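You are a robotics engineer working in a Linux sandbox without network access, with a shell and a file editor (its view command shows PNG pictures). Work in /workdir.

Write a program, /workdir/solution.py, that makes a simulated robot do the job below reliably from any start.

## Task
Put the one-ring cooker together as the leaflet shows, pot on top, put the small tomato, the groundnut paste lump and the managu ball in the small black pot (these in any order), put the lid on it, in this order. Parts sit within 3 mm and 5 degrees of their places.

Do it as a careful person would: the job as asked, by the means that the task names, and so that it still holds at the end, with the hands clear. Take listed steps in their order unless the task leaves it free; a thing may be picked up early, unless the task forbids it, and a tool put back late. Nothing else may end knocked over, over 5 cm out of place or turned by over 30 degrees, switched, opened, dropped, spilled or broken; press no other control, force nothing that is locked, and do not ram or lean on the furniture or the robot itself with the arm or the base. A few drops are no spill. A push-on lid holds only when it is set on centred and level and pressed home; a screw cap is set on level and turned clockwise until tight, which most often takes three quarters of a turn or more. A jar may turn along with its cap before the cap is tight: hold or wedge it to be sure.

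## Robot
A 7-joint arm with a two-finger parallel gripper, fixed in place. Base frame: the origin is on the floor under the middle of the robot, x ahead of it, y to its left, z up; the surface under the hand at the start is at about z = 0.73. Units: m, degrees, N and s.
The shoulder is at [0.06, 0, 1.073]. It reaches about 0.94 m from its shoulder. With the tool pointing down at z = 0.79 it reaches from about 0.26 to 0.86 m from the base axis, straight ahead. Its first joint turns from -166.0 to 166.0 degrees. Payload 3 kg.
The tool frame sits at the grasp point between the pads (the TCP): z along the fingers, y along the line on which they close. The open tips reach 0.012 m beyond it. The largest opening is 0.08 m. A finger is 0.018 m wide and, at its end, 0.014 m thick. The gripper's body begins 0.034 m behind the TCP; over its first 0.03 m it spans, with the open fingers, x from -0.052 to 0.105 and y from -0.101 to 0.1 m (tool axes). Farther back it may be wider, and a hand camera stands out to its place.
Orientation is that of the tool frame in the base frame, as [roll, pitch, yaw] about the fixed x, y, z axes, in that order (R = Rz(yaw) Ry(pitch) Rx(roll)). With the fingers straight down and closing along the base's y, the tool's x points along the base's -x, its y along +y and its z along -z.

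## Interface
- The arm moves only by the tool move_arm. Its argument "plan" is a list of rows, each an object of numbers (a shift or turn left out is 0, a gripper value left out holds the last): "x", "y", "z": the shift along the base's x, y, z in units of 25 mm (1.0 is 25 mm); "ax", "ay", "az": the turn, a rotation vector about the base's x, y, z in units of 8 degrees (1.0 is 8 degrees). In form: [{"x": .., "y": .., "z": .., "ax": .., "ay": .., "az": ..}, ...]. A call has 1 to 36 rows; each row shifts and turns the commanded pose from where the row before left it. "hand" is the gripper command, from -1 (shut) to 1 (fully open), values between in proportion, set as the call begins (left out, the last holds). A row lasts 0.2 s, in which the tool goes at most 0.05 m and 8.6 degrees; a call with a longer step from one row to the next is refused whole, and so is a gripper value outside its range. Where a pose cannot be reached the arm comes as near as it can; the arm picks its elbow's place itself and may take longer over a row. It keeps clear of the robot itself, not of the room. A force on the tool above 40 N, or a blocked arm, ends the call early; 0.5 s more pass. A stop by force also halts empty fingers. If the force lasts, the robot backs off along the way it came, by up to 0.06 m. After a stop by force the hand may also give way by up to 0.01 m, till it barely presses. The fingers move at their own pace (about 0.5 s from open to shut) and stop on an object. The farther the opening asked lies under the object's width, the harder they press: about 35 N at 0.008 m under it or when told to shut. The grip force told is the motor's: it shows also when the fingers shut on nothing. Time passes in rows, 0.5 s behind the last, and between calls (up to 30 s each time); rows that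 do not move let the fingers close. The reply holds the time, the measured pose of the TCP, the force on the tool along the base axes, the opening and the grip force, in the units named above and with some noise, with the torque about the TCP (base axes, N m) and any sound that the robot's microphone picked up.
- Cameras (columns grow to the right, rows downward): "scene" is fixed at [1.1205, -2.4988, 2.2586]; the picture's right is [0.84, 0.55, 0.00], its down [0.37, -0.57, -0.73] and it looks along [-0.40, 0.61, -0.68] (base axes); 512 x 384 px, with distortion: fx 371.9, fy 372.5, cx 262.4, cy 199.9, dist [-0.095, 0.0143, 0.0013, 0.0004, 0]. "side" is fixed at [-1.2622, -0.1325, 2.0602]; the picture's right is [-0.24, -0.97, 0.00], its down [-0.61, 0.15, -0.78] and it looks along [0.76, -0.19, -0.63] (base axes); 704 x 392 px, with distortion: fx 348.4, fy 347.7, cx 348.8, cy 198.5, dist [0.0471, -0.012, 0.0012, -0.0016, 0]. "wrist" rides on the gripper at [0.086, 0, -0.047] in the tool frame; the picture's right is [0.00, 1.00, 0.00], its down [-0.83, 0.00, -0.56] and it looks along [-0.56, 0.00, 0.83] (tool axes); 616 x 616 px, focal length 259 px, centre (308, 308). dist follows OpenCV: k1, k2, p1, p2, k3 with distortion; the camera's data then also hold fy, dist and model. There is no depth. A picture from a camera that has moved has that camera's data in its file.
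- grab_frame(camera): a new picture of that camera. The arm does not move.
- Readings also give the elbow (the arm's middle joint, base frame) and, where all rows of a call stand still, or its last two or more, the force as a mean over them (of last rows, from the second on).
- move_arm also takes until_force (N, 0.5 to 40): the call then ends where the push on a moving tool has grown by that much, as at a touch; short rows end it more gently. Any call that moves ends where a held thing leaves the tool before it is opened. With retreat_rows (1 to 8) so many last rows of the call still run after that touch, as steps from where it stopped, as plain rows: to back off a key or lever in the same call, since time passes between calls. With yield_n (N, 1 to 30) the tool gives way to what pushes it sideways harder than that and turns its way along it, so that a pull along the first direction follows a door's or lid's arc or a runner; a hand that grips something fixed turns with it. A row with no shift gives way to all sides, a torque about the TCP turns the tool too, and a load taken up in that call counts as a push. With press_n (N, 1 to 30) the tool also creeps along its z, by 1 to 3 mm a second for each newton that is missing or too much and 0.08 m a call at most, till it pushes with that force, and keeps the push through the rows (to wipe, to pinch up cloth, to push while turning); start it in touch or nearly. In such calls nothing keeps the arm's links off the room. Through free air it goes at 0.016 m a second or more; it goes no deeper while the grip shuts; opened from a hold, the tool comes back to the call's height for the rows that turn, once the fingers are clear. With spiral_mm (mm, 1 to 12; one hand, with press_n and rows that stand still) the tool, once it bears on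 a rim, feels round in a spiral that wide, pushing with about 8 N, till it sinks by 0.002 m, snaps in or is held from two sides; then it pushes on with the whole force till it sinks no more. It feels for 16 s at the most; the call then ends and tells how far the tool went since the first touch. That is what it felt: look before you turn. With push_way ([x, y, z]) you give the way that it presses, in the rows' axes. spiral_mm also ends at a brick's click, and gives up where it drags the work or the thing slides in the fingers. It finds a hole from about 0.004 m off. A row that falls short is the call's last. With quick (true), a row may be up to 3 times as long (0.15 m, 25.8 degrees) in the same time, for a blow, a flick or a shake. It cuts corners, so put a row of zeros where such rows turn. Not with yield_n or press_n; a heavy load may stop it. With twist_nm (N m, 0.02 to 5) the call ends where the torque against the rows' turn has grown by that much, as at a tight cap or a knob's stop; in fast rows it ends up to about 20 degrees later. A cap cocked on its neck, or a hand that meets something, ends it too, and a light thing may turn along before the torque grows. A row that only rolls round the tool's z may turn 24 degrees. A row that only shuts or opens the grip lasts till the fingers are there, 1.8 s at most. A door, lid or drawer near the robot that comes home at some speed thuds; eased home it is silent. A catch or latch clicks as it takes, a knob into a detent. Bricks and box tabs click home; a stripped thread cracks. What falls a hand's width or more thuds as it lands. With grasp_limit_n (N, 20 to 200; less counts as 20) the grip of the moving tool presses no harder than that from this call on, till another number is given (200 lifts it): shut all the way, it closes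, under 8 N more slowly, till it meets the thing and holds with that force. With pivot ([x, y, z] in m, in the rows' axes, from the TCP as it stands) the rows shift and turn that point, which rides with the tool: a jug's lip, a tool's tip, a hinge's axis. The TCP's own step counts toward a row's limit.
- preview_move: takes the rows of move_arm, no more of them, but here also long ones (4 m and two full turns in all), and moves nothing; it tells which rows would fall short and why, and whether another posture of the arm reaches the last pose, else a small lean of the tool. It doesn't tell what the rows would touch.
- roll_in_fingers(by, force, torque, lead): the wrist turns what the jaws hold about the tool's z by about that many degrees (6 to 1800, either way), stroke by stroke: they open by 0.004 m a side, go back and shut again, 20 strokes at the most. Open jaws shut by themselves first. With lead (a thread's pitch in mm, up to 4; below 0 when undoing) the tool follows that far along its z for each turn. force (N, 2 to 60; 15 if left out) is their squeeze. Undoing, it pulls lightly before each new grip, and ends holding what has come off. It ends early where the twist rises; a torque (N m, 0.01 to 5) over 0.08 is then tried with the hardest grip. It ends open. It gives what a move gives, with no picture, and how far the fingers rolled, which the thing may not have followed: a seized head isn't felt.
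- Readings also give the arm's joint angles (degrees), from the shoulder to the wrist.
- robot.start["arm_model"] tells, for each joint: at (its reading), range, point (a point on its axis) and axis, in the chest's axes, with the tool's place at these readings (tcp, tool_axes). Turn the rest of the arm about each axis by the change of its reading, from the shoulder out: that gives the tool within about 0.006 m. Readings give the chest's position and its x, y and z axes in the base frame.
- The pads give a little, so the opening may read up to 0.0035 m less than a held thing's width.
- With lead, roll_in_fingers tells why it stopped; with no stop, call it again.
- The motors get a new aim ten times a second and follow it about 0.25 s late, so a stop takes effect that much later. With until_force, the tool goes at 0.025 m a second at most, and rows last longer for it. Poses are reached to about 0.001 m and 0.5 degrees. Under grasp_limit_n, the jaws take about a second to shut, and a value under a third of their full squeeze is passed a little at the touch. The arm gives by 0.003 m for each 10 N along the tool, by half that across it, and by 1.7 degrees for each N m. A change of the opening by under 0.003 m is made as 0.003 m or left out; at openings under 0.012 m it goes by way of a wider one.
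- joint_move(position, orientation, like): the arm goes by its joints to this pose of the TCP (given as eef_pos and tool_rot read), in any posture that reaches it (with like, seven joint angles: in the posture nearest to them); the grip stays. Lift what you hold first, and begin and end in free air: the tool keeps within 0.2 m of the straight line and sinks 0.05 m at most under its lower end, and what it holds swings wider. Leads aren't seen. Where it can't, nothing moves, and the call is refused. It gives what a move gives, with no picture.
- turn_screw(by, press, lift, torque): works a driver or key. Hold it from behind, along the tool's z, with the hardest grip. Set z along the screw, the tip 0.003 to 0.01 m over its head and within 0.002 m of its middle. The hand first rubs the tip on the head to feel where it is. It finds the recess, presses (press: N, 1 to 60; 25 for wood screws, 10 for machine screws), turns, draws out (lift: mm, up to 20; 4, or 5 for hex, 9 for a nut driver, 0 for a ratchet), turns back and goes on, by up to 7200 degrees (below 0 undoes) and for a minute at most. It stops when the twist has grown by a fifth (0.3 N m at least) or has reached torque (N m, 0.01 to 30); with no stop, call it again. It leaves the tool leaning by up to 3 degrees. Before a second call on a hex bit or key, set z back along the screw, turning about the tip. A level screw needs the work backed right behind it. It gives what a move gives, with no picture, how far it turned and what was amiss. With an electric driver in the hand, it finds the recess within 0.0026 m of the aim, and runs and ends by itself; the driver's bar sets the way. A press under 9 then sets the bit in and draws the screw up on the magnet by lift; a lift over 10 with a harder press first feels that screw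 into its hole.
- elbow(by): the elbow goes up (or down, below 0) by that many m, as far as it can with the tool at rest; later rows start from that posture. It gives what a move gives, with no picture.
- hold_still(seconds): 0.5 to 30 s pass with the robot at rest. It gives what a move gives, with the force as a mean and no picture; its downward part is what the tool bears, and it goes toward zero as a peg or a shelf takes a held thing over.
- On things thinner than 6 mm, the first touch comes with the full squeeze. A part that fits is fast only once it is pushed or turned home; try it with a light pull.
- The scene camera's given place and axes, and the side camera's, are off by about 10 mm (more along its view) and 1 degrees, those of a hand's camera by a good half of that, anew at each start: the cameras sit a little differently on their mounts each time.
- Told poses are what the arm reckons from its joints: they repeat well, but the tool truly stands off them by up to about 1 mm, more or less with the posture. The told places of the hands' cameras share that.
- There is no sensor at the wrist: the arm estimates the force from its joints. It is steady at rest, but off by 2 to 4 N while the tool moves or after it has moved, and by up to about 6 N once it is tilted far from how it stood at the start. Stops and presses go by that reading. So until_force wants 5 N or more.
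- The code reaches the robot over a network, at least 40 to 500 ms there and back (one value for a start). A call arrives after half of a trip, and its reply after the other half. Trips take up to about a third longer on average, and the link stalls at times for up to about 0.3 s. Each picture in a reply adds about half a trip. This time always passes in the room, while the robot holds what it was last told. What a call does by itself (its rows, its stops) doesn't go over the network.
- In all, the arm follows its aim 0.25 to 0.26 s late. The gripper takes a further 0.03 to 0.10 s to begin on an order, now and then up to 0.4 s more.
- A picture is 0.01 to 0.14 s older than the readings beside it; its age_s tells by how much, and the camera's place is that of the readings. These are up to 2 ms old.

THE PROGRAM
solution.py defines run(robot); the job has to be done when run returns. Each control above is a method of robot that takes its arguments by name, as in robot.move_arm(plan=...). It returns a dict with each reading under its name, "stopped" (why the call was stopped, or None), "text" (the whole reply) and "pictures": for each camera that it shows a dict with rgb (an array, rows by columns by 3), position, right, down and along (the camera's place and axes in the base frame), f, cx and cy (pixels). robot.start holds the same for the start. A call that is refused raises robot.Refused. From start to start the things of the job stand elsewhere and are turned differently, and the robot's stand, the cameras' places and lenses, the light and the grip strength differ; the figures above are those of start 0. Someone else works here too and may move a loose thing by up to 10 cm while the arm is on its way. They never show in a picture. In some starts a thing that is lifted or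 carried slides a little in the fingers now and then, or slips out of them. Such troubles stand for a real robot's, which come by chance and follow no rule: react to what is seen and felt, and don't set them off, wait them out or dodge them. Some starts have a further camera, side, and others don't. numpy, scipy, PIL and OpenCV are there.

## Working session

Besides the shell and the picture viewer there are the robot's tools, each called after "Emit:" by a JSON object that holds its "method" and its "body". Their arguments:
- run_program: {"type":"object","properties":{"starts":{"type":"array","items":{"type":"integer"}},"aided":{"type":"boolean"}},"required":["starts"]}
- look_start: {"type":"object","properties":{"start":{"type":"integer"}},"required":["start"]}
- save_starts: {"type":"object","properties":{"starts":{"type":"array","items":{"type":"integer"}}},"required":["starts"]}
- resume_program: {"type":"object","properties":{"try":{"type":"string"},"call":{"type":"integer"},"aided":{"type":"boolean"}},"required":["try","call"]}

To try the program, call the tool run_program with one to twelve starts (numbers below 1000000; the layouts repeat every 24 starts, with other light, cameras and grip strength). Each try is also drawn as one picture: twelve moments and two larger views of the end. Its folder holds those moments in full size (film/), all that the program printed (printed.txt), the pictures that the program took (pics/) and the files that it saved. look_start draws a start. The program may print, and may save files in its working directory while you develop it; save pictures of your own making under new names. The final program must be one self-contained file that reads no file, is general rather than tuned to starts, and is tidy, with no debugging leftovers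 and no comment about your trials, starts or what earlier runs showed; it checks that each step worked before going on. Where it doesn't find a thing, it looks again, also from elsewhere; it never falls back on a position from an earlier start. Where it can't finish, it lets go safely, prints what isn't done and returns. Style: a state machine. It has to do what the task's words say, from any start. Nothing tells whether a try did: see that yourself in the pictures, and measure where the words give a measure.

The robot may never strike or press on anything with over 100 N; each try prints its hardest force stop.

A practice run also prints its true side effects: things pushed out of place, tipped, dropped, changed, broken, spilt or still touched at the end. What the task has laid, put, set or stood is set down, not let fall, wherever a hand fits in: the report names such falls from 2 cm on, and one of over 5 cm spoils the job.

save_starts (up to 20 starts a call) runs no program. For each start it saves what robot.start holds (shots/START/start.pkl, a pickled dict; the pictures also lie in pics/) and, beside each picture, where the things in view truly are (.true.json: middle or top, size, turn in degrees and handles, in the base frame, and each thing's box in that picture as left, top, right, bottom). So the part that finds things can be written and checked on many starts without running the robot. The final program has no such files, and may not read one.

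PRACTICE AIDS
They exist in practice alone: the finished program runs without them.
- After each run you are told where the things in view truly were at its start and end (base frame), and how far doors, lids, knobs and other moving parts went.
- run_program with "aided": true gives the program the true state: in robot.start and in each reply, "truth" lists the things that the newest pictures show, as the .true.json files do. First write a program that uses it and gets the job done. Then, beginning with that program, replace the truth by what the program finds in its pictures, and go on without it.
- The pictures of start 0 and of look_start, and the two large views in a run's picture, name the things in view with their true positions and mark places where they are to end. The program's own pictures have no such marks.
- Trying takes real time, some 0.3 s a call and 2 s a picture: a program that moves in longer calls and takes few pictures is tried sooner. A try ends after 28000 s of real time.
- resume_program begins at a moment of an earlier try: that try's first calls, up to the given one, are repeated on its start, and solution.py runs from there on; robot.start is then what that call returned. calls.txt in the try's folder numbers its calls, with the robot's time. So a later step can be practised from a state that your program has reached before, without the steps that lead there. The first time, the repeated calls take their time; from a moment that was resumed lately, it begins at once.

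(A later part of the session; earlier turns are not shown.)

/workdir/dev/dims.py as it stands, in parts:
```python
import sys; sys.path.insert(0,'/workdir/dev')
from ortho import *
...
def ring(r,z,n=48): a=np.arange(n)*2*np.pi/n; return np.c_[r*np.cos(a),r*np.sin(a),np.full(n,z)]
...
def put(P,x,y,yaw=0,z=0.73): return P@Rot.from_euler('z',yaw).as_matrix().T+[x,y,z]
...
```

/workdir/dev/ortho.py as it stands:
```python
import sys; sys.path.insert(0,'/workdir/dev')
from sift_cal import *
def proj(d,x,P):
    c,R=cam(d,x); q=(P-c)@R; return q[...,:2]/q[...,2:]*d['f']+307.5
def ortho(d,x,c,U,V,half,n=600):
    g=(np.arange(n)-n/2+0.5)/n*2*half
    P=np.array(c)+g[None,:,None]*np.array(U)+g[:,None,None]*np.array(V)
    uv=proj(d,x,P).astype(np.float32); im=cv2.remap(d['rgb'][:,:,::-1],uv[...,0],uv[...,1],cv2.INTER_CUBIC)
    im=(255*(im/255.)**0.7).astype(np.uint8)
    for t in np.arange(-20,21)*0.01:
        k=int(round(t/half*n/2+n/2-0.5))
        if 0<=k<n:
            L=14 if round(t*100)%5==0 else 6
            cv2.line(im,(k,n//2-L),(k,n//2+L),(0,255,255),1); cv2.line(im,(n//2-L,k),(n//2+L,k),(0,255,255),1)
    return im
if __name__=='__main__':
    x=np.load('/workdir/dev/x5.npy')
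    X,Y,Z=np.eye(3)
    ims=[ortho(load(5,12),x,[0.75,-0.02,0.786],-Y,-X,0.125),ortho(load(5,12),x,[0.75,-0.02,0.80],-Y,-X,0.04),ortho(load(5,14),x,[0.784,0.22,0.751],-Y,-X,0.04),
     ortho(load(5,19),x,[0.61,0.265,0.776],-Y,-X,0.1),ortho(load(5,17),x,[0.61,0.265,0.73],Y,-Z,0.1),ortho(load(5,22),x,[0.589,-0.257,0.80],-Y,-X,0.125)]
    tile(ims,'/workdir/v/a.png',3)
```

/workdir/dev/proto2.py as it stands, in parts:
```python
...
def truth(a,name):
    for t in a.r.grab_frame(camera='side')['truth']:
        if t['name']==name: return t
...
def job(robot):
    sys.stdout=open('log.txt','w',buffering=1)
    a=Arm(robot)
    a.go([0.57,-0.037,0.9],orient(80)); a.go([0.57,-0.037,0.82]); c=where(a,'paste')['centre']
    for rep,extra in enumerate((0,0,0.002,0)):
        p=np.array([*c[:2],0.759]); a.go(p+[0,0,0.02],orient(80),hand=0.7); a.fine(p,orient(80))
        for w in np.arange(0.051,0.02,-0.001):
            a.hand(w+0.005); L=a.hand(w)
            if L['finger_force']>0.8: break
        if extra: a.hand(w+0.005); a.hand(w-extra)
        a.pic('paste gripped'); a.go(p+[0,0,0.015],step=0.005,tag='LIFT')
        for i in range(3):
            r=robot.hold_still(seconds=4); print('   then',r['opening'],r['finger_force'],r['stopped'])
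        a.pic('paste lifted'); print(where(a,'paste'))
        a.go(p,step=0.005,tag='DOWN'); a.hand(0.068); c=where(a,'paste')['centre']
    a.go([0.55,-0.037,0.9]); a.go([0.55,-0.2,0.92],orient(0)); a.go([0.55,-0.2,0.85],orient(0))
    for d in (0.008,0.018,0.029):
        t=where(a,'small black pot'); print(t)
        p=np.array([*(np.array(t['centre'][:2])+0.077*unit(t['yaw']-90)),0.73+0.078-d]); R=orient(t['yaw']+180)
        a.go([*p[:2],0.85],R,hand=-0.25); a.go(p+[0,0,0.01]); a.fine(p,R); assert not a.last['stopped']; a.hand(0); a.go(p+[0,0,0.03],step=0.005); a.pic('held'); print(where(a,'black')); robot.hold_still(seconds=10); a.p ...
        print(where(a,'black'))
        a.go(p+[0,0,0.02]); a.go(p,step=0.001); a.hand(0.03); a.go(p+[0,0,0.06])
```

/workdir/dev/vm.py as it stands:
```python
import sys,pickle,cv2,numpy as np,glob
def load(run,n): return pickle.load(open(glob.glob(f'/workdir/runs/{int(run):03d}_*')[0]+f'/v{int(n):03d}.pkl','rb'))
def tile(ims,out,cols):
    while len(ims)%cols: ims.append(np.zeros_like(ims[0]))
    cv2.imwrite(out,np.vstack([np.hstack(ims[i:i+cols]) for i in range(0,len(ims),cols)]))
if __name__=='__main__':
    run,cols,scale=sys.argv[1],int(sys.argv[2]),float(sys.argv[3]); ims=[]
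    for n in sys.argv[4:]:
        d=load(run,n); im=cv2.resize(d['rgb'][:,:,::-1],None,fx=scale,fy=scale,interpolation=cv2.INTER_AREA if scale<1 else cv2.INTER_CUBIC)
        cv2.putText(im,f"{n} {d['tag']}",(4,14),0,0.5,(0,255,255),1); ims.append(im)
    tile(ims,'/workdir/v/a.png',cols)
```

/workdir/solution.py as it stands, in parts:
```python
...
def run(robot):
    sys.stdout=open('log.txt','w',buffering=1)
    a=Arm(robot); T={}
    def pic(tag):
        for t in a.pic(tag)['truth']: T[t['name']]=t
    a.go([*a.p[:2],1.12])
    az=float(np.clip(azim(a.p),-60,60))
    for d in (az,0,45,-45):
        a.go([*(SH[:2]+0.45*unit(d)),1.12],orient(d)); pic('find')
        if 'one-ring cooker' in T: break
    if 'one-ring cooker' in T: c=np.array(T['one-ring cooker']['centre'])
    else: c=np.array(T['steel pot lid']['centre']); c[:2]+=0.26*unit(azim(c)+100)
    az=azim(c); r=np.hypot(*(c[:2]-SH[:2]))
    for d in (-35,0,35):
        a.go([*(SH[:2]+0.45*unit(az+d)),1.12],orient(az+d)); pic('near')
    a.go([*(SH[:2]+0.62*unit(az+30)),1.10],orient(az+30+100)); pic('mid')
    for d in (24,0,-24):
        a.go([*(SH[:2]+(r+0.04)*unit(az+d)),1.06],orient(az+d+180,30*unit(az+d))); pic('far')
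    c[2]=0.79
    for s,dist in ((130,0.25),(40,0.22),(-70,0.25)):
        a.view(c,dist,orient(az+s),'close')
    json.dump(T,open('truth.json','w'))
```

```bash
cd /workdir
cat > dev/col.py <<'E'
import sys; sys.path.insert(0,'/workdir/dev')
from dims import *
import json,collections
S=collections.defaultdict(list)
for R in sorted(glob.glob('/workdir/runs/010_*')):
    T=json.load(open(R+'/truth.json')); rows=[]
    for f in sorted(glob.glob(R+'/v*.pkl')):
        d=pickle.load(open(f,'rb')); im=cv2.GaussianBlur(d['rgb'].astype(np.float32),(0,0),1)+4
        L=np.log(im); a=L[...,1]-L[...,0]; b=L[...,2]-L[...,1]
        m=(a>0.1)&(b<0.1)&(im[...,1]>50); m[400:]=0
        t=np.array([np.median(a[m]),np.median(b[m]),np.median(L[...,1][m])]); rows.append(t)
        def smp(name,P):
            c,Rr=cam(d,np.zeros(6))
            if ((P-c)@Rr[:,2]).min()<0.05: return
            uv=proj(d,np.zeros(6),P).round().astype(int)
            if (uv<5).any() or (uv[:,0]>610).any() or (uv[:,1]>390).any(): return
            S[name].append(np.median(np.c_[a[uv[:,1],uv[:,0]],b[uv[:,1],uv[:,0]],L[uv[:,1],uv[:,0],1]],0)-t)
        for n,r,z in (('burner crown',.02,.021),('little burner cap',.01,.013),('steel pot lid',.055,.012),('small black pot',.04,.078),('small tomato',.014,.03),('managu ball',.01,.03),('groundnut paste lump',.01,.028),('one-ring cooker',.065,.058)):
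            if n in T: smp(n,put(ring(r,z),*T[n]['centre'][:2]))
        n='prep board'; smp(n,put(np.array([[x,y,.008] for x in(-.04,.04) for y in (-.025,.025)]),*T[n]['centre'][:2],np.radians(T[n]['yaw'])))
    rows=np.array(rows); print(R[-7:],np.median(rows,0).round(2),rows.std(0).round(3))
for n,v in S.items(): print(n,len(v),*[np.percentile(np.array(v)[:,k],[2,50,98]).round(2) for k in range(3)])
E
python3 dev/col.py; python3 - <<'E'
import sys; sys.path.insert(0,'/workdir/dev')
from vm import *
ims=[]
for s,ns in ((48,(-7,-6,-5,-2)),(58,(-9,-6,-4,-1)),(66,(-8,-6,-4,-3))):
    F=sorted(glob.glob(f'/workdir/runs/010_start{s}/v*.pkl'))
    for n in ns: ims.append(cv2.resize(pickle.load(open(F[n],'rb'))['rgb'][:,:,::-1],None,fx=.65,fy=.65,interpolation=cv2.INTER_AREA))
tile(ims,'/workdir/v/a.png',4)
E
```

```text
start48 [ 0.18 -0.08  4.87] [0.018 0.036 0.143]
start49 [0.17 0.01 4.84] [0.009 0.006 0.08 ]
start51 [ 0.17 -0.04  4.82] [0.022 0.03  0.087]
start53 [ 0.19 -0.04  4.83] [0.003 0.003 0.091]
start57 [ 0.18 -0.02  4.88] [0.008 0.005 0.087]
start58 [ 0.13 -0.09  4.72] [0.006 0.005 0.083]
start61 [ 0.15 -0.02  4.66] [0.005 0.004 0.082]
start62 [ 0.2  -0.03  4.82] [0.01  0.008 0.126]
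start65 [ 0.17 -0.04  4.85] [0.008 0.005 0.099]
start66 [ 0.17 -0.04  4.8 ] [0.004 0.004 0.07 ]
start67 [ 0.13 -0.09  4.88] [0.008 0.009 0.129]
start71 [ 0.16 -0.11  4.92] [0.008 0.006 0.067]
little burner cap 89 [-0.19 -0.16 -0.08] [0.13 0.24 0.25] [-1.03 -0.92 -0.47]
steel pot lid 74 [-0.21 -0.15 -0.11] [0.16 0.24 0.31] [-0.12  0.05  0.4 ]
small tomato 74 [-1.21 -1.   -0.6 ] [-0.31 -0.2  -0.07] [-1.01 -0.75 -0.54]
managu ball 76 [-0.08 -0.03  0.03] [-0.2  -0.12 -0.04] [-0.8  -0.58 -0.35]
groundnut paste lump 80 [-0.39 -0.38 -0.34] [-0.1  -0.07 -0.05] [-0.23  0.04  0.31]
one-ring cooker 89 [-0.59 -0.52 -0.5 ] [-0.21 -0.12 -0.07] [-0.61 -0.43 -0.19]
prep board 72 [-0.21 -0.2  -0.13] [0.04 0.11 0.12] [-0.22  0.26  0.46]
small black pot 50 [-0.15 -0.07  0.  ] [0.27 0.41 0.47] [-1.77 -1.47 -0.73]
burner crown 82 [-0.19 -0.17 -0.12] [0.15 0.2  0.22] [-0.33 -0.08  0.41]
```

View /workdir/v/a.png

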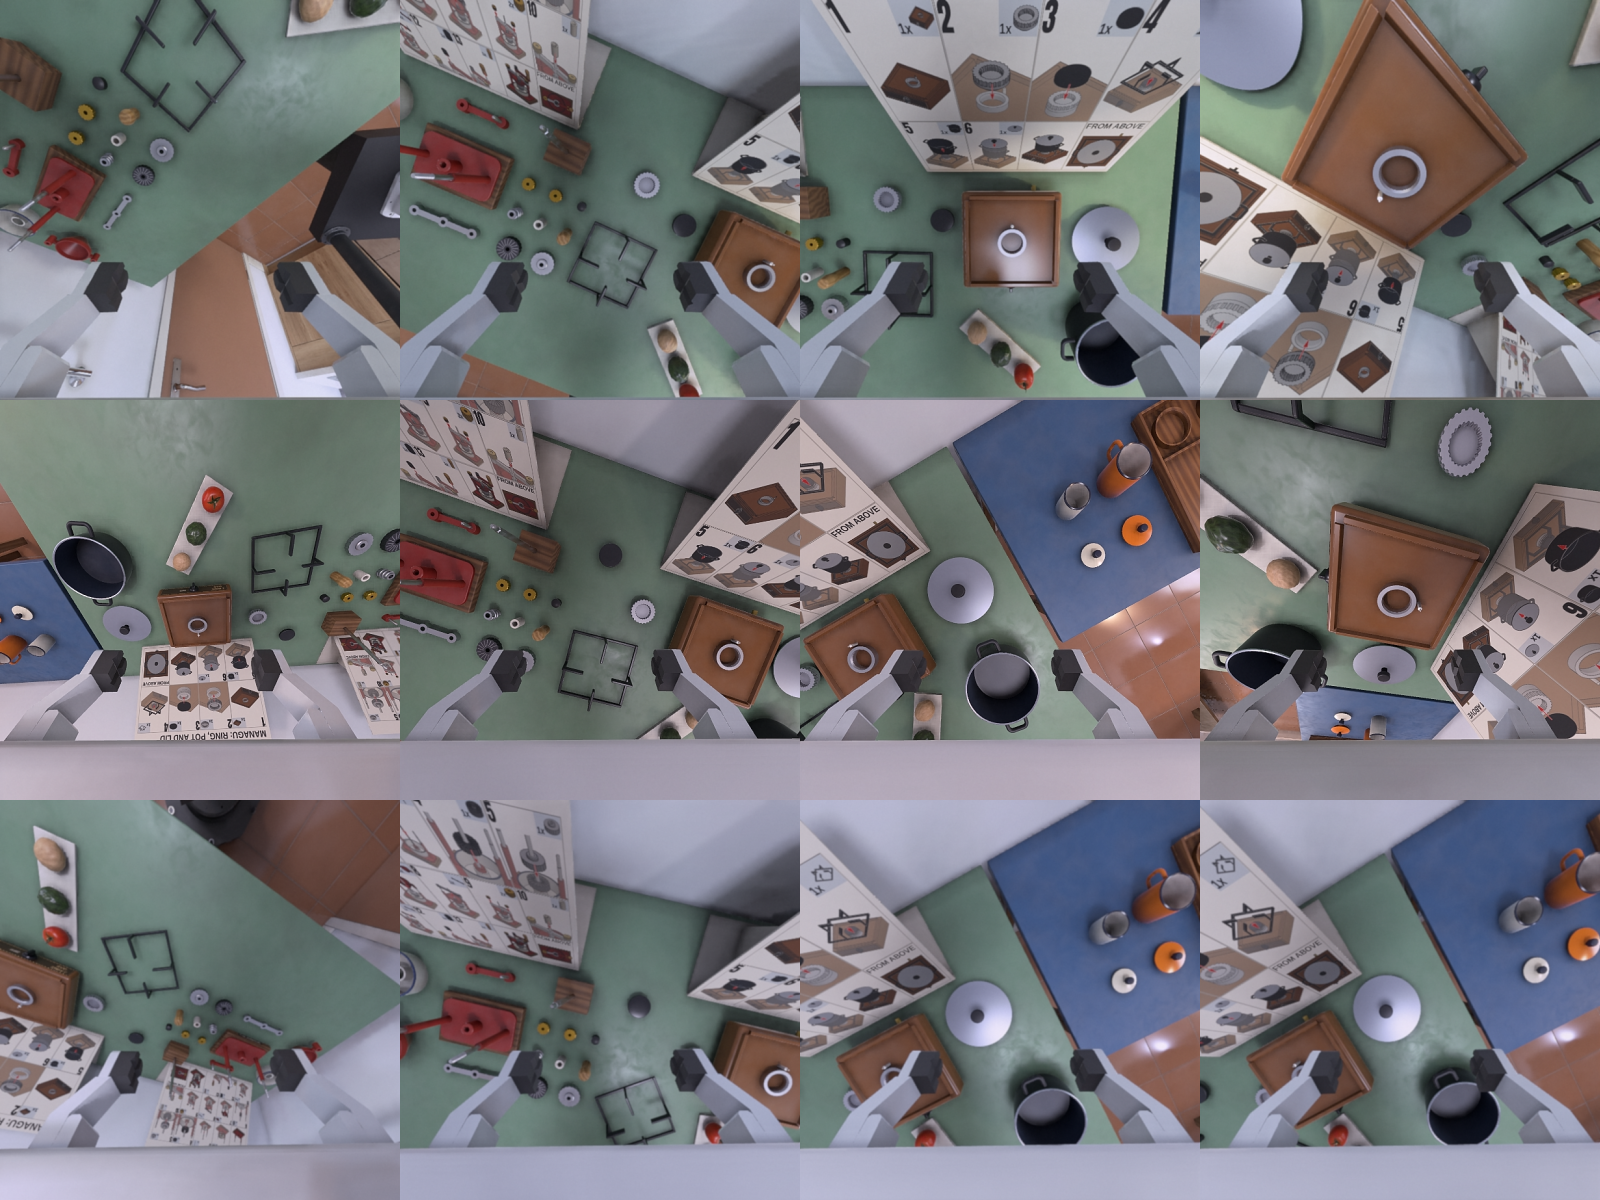

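```bash
cd /workdir; grep -h 'stopped\|short' runs/010*/log.txt | cut -c1-230; tail -12 runs/010_start66/log.txt | grep go | cut -c1-200; for r in runs/010*; do grep -B1 'far$' $r/log.txt | grep go | sed 's/.*g 0.08[0-9]* [0-9.]* //; s/.*g 0.07[0-9]* [0-9.]* //' | tr '\n' ' '; echo; done
```

```text
go [0.4731 0.8002 1.06  ] err [-11.8 -14.9   2.3] 5.2  F [0.8, -0.9, 1.4] M [0.09, 0.13, -0.04] g 0.08 0.0 [  59   64   11   30  -12   59 -172] 25.5
go [0.7628 0.563  1.06  ] err [-48.6  35.4   1. ] 3.5  F [0.3, -0.3, 0.4] M [-0.12, -0.01, -0.08] g 0.08 0.1 [  40   66   10   25  -10   59 -178] 28.1
go [0.931  0.2284 1.06  ] err [-26.2  42.3  -0.5] 3.2  F [-0.2, -0.1, 1.4] M [0.03, 0.06, 0.05] g 0.08 0.0 [  17   68    2   23   -2   60 -180] 31.2
go [0.7851 0.5273 0.9497] err [ 110.4 -241.3  102.4] 38.7  F [-0.9, -0.5, 1.8] M [0.15, 0.13, 0.05] g 0.08 0.1 [  19   67    1   24   -2   61 -176] 32.0
go [0.7242 0.501  0.9249] err [ 66.5 -87.4  50.8] 48.1  F [-0.2, -0.4, 1.7] M [-0.02, -0.07, -0.01] g 0.08 0.0 [ 32  70  -9  25   6  75 -96] 35.4
go [0.685  0.5663 0.9497] err [  87.3 -130.5   22. ] 133.1  F [1.1, -1.3, 2.2] M [0.23, 0.19, 0.01] g 0.08 0.0 [ 34  68  -8  28   6  75 -71] 37.3
[  63   38    8   75   -7   37 -176] 38.4 [  44   38    1   75    0   37 -180] 41.9 [  26   38   -7   76    6   36 -183] 45.8 
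[ -33   23   12  100   -9   28 -175] 37.0 [ -50   23    5  100   -3   27 -179] 40.4 [ -67   22   -4  100    2   27 -181] 43.8 
[  12   20   11  104   -8   26 -174] 16.7 [  -6   20    4  104   -3   26 -178] 19.4 [ -22   20   -4  104    4   26 -183] 21.9 
[  12   56   19   47  -19   50 -174] 26.4 [ -10   55   15   47  -15   49 -175] 30.3 [ -32   54   11   48  -11   49 -176] 33.5 
[  24   20   -2  104    2   26 -181] 22.3 [  10   20  -12  104    9   26 -186] 24.8 [  -7   21  -20  104   14   27 -189] 27.3 
[ -35   24   10   99   -7   28 -176] 34.1 [ -52   23    2   99   -1   28 -179] 37.0 [ -69   23   -6   99    4   27 -182] 39.9 
[  39   25   -2   97    1   29 -180] 31.7 [  23   25  -11   97    9   29 -186] 34.6 [   7   26  -20   97   15   30 -189] 37.5 
[ -28   30   48  100  -38   32 -156] 23.0 [ -46   28   41  100  -32   31 -160] 25.6 [ -66   26   35  101  -27   29 -163] 28.2 
[  16   21   16  103  -12   26 -172] 23.4 [  -2   21   10  103   -6   27 -176] 26.3 [ -18   20    0  104    0   26 -180] 29.2 
[  59   64   11   30  -12   59 -172] 25.5 [  40   66   10   25  -10   59 -178] 28.1 [  17   68    2   23   -2   60 -180] 31.2 
[  60   58   19   43  -19   51 -174] 30.5 [  37   57   16   43  -16   51 -175] 34.5 [  16   55   10   46  -10   49 -177] 37.7 
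[  50   42   23   72  -23   40 -168] 29.8 [  30   40   18   73  -16   38 -172] 32.6 [  11   40   11   73  -10   38 -175] 35.3 
```

```bash
cd /workdir && ls && cat dev/base.py && cat dev/dims.py && cat solution.py
```

```text
dev
mont.py
pics
runs
shots
show.py
solution.py
start0
v
import numpy as np, cv2, json, pickle
from scipy.spatial.transform import Rotation as Rot
CAM_P=np.array([0.086,0,-0.047]); CAM_A=np.array([-0.5623,0,0.8269])
SH=np.array([0.06,0,1.073]); DOWN=np.diag([-1.,1,-1])
def rot_of(r): return Rot.from_euler('xyz',r['tool_rot'],degrees=True).as_matrix()
def unit(a): return np.array([np.cos(np.radians(a)),np.sin(np.radians(a))])
def azim(p): return np.degrees(np.arctan2(p[1],p[0]-SH[0]))
def orient(spin,lean=(0,0)):
    return (Rot.from_rotvec([lean[1],-lean[0],0],degrees=True)*Rot.from_euler('z',spin,degrees=True)).as_matrix()@DOWN
def split(p,R):
    z=R[:,2]; h=np.hypot(z[0],z[1]); lean=z[:2]/max(h,1e-9)*np.degrees(np.arctan2(h,-z[2]))
    M=Rot.from_rotvec([lean[1],-lean[0],0],degrees=True).as_matrix().T@R@DOWN
    spin=np.degrees(np.arctan2(M[1,0],M[0,0])); mid=azim(p)+45
    return mid+(spin-mid+180)%360-180,lean
class Arm:
    def __init__(s,robot):
        s.r=robot; s.take(robot.start); s.n=0
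    def take(s,r):
        s.last=r; s.p=np.array(r['eef_pos']); s.R=rot_of(r); return r
    def rows(s,p,R,step=0.04,turn=7.5):
        p=np.array(p,float); s0,l0=split(s.p,s.R); s1,l1=split(p,R)
        n=int(max(1,np.ceil(np.linalg.norm(p-s.p)/step),np.ceil((abs(s1-s0)+np.linalg.norm(l1-l0))/turn)))
        d=(p-s.p)/n/0.025; out=[]; Rp=s.R
        for i in range(1,n+1):
            Ri=orient(s0+(s1-s0)*i/n,l0+(l1-l0)*i/n); rv=Rot.from_matrix(Ri@Rp.T).as_rotvec(degrees=True)/8; Rp=Ri
            out.append(dict(zip(('x','y','z','ax','ay','az'),map(float,[*d,*rv]))))
        return out
    def go(s,p,R=None,step=0.04,tag='go',**kw):
        R=s.R if R is None else R
        rows=s.rows(p,R,step)
        for i in range(0,len(rows),36):
            s.take(s.r.move_arm(plan=rows[i:i+36],**kw))
            if s.last['stopped']: break
        L=s.last
        print(tag,np.round(p,4),'err',np.round((s.p-p)*1000,1),np.round(np.degrees(Rot.from_matrix(R@s.R.T).magnitude()),1),(L['stopped'] or '')[:70],'F',L['force'],'M',L['moment'],'g',L['opening'],L['finger_force'],np.round(L['joint angles']).astype(int),L['time_s'])
        return L
    def fine(s,p,R):
        for i in range(3):
            s.go(p,R)
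            if np.linalg.norm(s.p-p)<0.0005: break
    def hand(s,w,**kw):
        L=s.take(s.r.move_arm(plan=[{}]*3,hand=float(np.clip(w/0.04-1,-1,1)),**kw)); print('hand',w,L['opening'],L['finger_force'],'F',L['force'],L['stopped']); return L
    def pic(s,tag=''):
        r=s.r.grab_frame(camera='wrist'); s.n+=1
        d=dict(r['pictures']['wrist']); d.update(tag=tag,reading={k:v for k,v in s.last.items() if k not in('pictures','truth','text')},truth=r.get('truth'))
        pickle.dump(d,open(f'v{s.n:03d}.pkl','wb')); print('PIC',s.n,tag); return r
    def view(s,target,dist,R,tag=''):
        s.go(np.array(target)-dist*(R@CAM_A)-R@CAM_P,R); return s.pic(tag)
import sys; sys.path.insert(0,'/workdir/dev')
from ortho import *
from scipy.ndimage import map_coordinates
def ring(r,z,n=48): a=np.arange(n)*2*np.pi/n; return np.c_[r*np.cos(a),r*np.sin(a),np.full(n,z)]
def measure(d,x,P,feat,span):
    """P vertex cloud; returns (i,j,t) hull samples and found uv, normal"""
    c,R=cam(d,x)
    if ((P-c)@R[:,2]).min()<0.02: return None
    uv=proj(d,x,P); h=cv2.convexHull(uv.astype(np.float32),returnPoints=False,clockwise=False)[:,0]
    i=h; j=np.roll(h,-1); L=np.linalg.norm(uv[j]-uv[i],axis=1); cs=np.r_[0,np.cumsum(L)]
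    s=np.arange(1,cs[-1],3.0); k=np.searchsorted(cs,s)-1; t=(s-cs[k])/L[k]; i=i[k]; j=j[k]
    p=proj(d,x,P[i]*(1-t[:,None])+P[j]*t[:,None]); T=uv[j]-uv[i]; T/=np.linalg.norm(T,axis=1)[:,None]; n=np.c_[T[:,1],-T[:,0]]
    ok=(p>10).all(1)&(p<606).all(1)&(p[:,1]<585)&~((p[:,1]>395)&((p[:,0]<200)|(p[:,0]>395)))
    if ok.sum()<10: return None
    i,j,t,p,T,n=[a[ok] for a in (i,j,t,p,T,n)]
    o=np.arange(-span-1,span+1.01,0.5)
    g=(p[:,None,None]+o[None,:,None,None]*n[:,None,None]+np.array([-1,0,1])[None,None,:,None]*T[:,None,None]).astype(np.float32)
    pr=cv2.remap(d['rgb'].astype(np.float32),g[...,0].reshape(len(p),-1),g[...,1].reshape(len(p),-1),cv2.INTER_CUBIC).reshape(len(p),-1,3,3).mean(2)
    gr=(pr[:,:-2]-pr[:,2:])@np.array(feat); m=gr[:,1:-1].argmax(1)+1; r=np.arange(len(p))
    a,b,c=gr[r,m-1],gr[r,m],gr[r,m+1]; ok=(b>=a)&(b>=c)&(b>4)
    off=o[m+1]+0.25*(a-c)/np.minimum(a-2*b+c,-1e-6)
    return i[ok],j[ok],t[ok],(p+off[:,None]*n)[ok],n[ok]
def fit(D,x,shapes,q0,free_x=False,spans=(5,3,2,1.5,1.5),prior=0.01,show=None):
    q=np.array(q0,float); x=x.copy(); nq=len(q)
    for span in spans:
        M=[]
        for vi,d in enumerate(D):
            for si,(P,feat) in enumerate(shapes(q)):
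                m=measure(d,x,P,feat,span)
                if m is not None and len(m[0])>5: M.append((vi,si,*m))
        def res(z):
            S=shapes(z[:nq]); xx=z[nq:] if free_x else x; o=[]
            for vi,si,i,j,t,f,n in M:
                P=S[si][0]; o.append(((proj(D[vi],xx,P[i]*(1-t[:,None])+P[j]*t[:,None])-f)*n).sum(1))
            return np.r_[np.concatenate(o),(z[:nq]-q0)/prior*0.3]
        r=least_squares(res,np.r_[q,x] if free_x else q,loss='cauchy',f_scale=max(0.4,span/4),x_scale=0.001)
        q=r.x[:nq]; x=r.x[nq:] if free_x else x
    print('n',len(r.fun),'med',np.median(abs(r.fun)).round(3),np.round(q*1000,2), (np.round(x[:3]*1000,2),np.round(np.degrees(x[3:]),3)) if free_x else '')
    return q,x
LUM=[1/3]*3; DARK=[-1/3]*3; BLUE=[0,0,1]; BROWN=[1,-1,0]
def box(c,h,rr=0,ch=0):
    s=np.array([[a,b,e] for a in(-1,1) for b in(-1,1) for e in(-1,1)]); h=np.array(h)
    if not rr: return np.array(c)+s*h
    dirs=np.array([[a,b,e] for a in(0,.5,1) for b in(0,.5,1) for e in(0,.5,1) if max(a,b,e)==1]); dirs/=np.linalg.norm(dirs,axis=1)[:,None]
    return np.array(c)+(s[:,None]*(h-rr+rr*dirs)[None]).reshape(-1,3)
def put(P,x,y,yaw=0,z=0.73): return P@Rot.from_euler('z',yaw).as_matrix().T+[x,y,z]
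if __name__=='__main__':
    x=np.load('/workdir/dev/x5.npy'); D=[load(5,i) for i in range(1,27)]
    print('joint: ring x y r z | lid x y r z | pot x y r z | crown x y r z')
    sh=lambda q:[(put(ring(q[4*k+2],q[4*k+3]),q[4*k],q[4*k+1]),f) for k,f in enumerate((BLUE,BLUE,DARK,BLUE))]
    q,x=fit(D,x,sh,[.7503,-.019,.029,.07, .805,-.252,.081,.012, .589,-.257,.076,.078, .784,.22,.0285,.021],True)
    np.save('/workdir/dev/x5b.npy',x)
    print('ring inner'); fit(D[3:13],x,lambda p:[(put(ring(p[0],p[1]),*q[:2]),[0,0,-1])],[.023,.07],spans=(2,1.5,1.5))
    print('pot outer'); fit(D[21:24],x,lambda p:[(put(ring(p[0],p[1]),*q[8:10]),LUM)],[.079,.078],spans=(2,1.5,1.5))
    print('pot floor'); fit(D[21:24],x,lambda p:[(put(ring(p[0],p[1]),*q[8:10]),LUM)],[.074,.004])
    print('pot body rb'); fit(D,x,lambda p:[(put(np.r_[ring(p[0],p[1]),ring(.078,.077)],*q[8:10]),[0,-1,0])],[.077,.0])
    print('cap x y r z0 z1'); fit(D[12:16]+D[3:12],x,lambda p:[(put(np.r_[ring(p[2],p[3]),ring(p[2],p[4])],p[0],p[1]),[0,-1,0])],[.877,.307,.028,.009,.015])
    print('knob r z0 z1'); fit(D[21:]+D[3:12],x,lambda p:[(put(np.r_[ring(p[0],p[1]),ring(p[0],p[2])],*q[4:6]),DARK)],[.016,.031,.041])
    print('cooker x y yaw hx hy ztop rr zb'); fit(D[:13],x,lambda p:[(put(box([0,0,(p[5]+p[7])/2],[p[3],p[4],(p[5]-p[7])/2],p[6]),p[0],p[1],p[2]),BROWN)],[.75,-.02,0,.105,.105,.055,.008,0.0])
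    def sup(p):
        o=[]
        for k in range(4):
            a=p[2]+k*np.pi/2
            o.append((put(box([p[3],0,p[5]],[p[4],.085,p[5]],.001),p[0],p[1],a),[0,-1,0]))
            o.append((put(box([(p[6]+p[7])/2,0,(p[9]+p[10])/2],[(p[7]-p[6])/2,p[8],(p[10]-p[9])/2],.001),p[0],p[1],a),[0,-1,0]))
        return o
    print('support x y yaw rbar hw hh | r0 r1 hw z0 z1'); fit(D[15:21],x,sup,[.61,.265,0,.082,.003,.003,.034,.085,.003,.038,.046],spans=(3,2,1.5,1.5))
    def hand(p):
        o=[]
        for k in range(2):
            a=p[0]+k*np.pi
            o.append((put(box([p[1],0,p[2]],[p[3]+1e-5,p[4],p[3]+1e-5],p[3]),*q[8:10],a),[0,-1,0]))
        return o
    print('handle yaw r z rad halfw'); fit(D[21:24]+D[1:3],x,hand,[np.radians(4),.106,.066,.004,.024],spans=(4,3,2,1.5))
import numpy as np, cv2, json, pickle
from scipy.spatial.transform import Rotation as Rot
CAM_P=np.array([0.086,0,-0.047]); CAM_A=np.array([-0.5623,0,0.8269])
SH=np.array([0.06,0,1.073]); DOWN=np.diag([-1.,1,-1])
def rot_of(r): return Rot.from_euler('xyz',r['tool_rot'],degrees=True).as_matrix()
def unit(a): return np.array([np.cos(np.radians(a)),np.sin(np.radians(a))])
def azim(p): return np.degrees(np.arctan2(p[1],p[0]-SH[0]))
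def orient(spin,lean=(0,0)):
    return (Rot.from_rotvec([lean[1],-lean[0],0],degrees=True)*Rot.from_euler('z',spin,degrees=True)).as_matrix()@DOWN
def split(p,R):
    z=R[:,2]; h=np.hypot(z[0],z[1]); lean=z[:2]/max(h,1e-9)*np.degrees(np.arctan2(h,-z[2]))
    M=Rot.from_rotvec([lean[1],-lean[0],0],degrees=True).as_matrix().T@R@DOWN
    spin=np.degrees(np.arctan2(M[1,0],M[0,0])); mid=azim(p)+45
    return mid+(spin-mid+180)%360-180,lean
class Arm:
    def __init__(s,robot):
        s.r=robot; s.take(robot.start); s.n=0
    def take(s,r):
        s.last=r; s.p=np.array(r['eef_pos']); s.R=rot_of(r); return r
    def rows(s,p,R,step=0.04,turn=7.5):
        p=np.array(p,float); s0,l0=split(s.p,s.R); s1,l1=split(p,R)
        n=int(max(1,np.ceil(np.linalg.norm(p-s.p)/step),np.ceil((abs(s1-s0)+np.linalg.norm(l1-l0))/turn)))
        d=(p-s.p)/n/0.025; out=[]; Rp=s.R
        for i in range(1,n+1):
            Ri=orient(s0+(s1-s0)*i/n,l0+(l1-l0)*i/n); rv=Rot.from_matrix(Ri@Rp.T).as_rotvec(degrees=True)/8; Rp=Ri
            out.append(dict(zip(('x','y','z','ax','ay','az'),map(float,[*d,*rv]))))
        return out
    def go(s,p,R=None,step=0.04,tag='go',**kw):
        R=s.R if R is None else R
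        rows=s.rows(p,R,step)
        for i in range(0,len(rows),36):
            s.take(s.r.move_arm(plan=rows[i:i+36],**kw))
            if s.last['stopped']: break
        L=s.last
        print(tag,np.round(p,4),'err',np.round((s.p-p)*1000,1),np.round(np.degrees(Rot.from_matrix(R@s.R.T).magnitude()),1),(L['stopped'] or '')[:70],'F',L['force'],'M',L['moment'],'g',L['opening'],L['finger_force'],np.round(L['joint angles']).astype(int),L['time_s'])
        return L
    def fine(s,p,R):
        for i in range(3):
            s.go(p,R)
            if np.linalg.norm(s.p-p)<0.0005: break
    def hand(s,w,**kw):
        L=s.take(s.r.move_arm(plan=[{}]*3,hand=float(np.clip(w/0.04-1,-1,1)),**kw)); print('hand',w,L['opening'],L['finger_force'],'F',L['force'],L['stopped']); return L
    def pic(s,tag=''):
        r=s.r.grab_frame(camera='wrist'); s.n+=1
        d=dict(r['pictures']['wrist']); d.update(tag=tag,reading={k:v for k,v in s.last.items() if k not in('pictures','truth','text')},truth=r.get('truth'))
        pickle.dump(d,open(f'v{s.n:03d}.pkl','wb')); print('PIC',s.n,tag); return r
    def view(s,target,dist,R,tag=''):
        s.go(np.array(target)-dist*(R@CAM_A)-R@CAM_P,R); return s.pic(tag)
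import sys
def run(robot):
    sys.stdout=open('log.txt','w',buffering=1)
    a=Arm(robot); T={}
    def pic(tag):
        for t in a.pic(tag)['truth']: T[t['name']]=t
    a.go([*a.p[:2],1.12])
    az=float(np.clip(azim(a.p),-60,60))
    for d in (az,0,45,-45):
        a.go([*(SH[:2]+0.45*unit(d)),1.12],orient(d)); pic('find')
        if 'one-ring cooker' in T: break
    if 'one-ring cooker' in T: c=np.array(T['one-ring cooker']['centre'])
    else: c=np.array(T['steel pot lid']['centre']); c[:2]+=0.26*unit(azim(c)+100)
    az=azim(c); r=np.hypot(*(c[:2]-SH[:2]))
    for d in (-35,0,35):
        a.go([*(SH[:2]+0.45*unit(az+d)),1.12],orient(az+d)); pic('near')
    a.go([*(SH[:2]+0.62*unit(az+30)),1.10],orient(az+30+100)); pic('mid')
    for d in (24,0,-24):
        a.go([*(SH[:2]+(r+0.04)*unit(az+d)),1.06],orient(az+d+180,30*unit(az+d))); pic('far')
    c[2]=0.79
    for s,dist in ((130,0.25),(40,0.22),(-70,0.25)):
        a.view(c,dist,orient(az+s),'close')
    json.dump(T,open('truth.json','w'))
```

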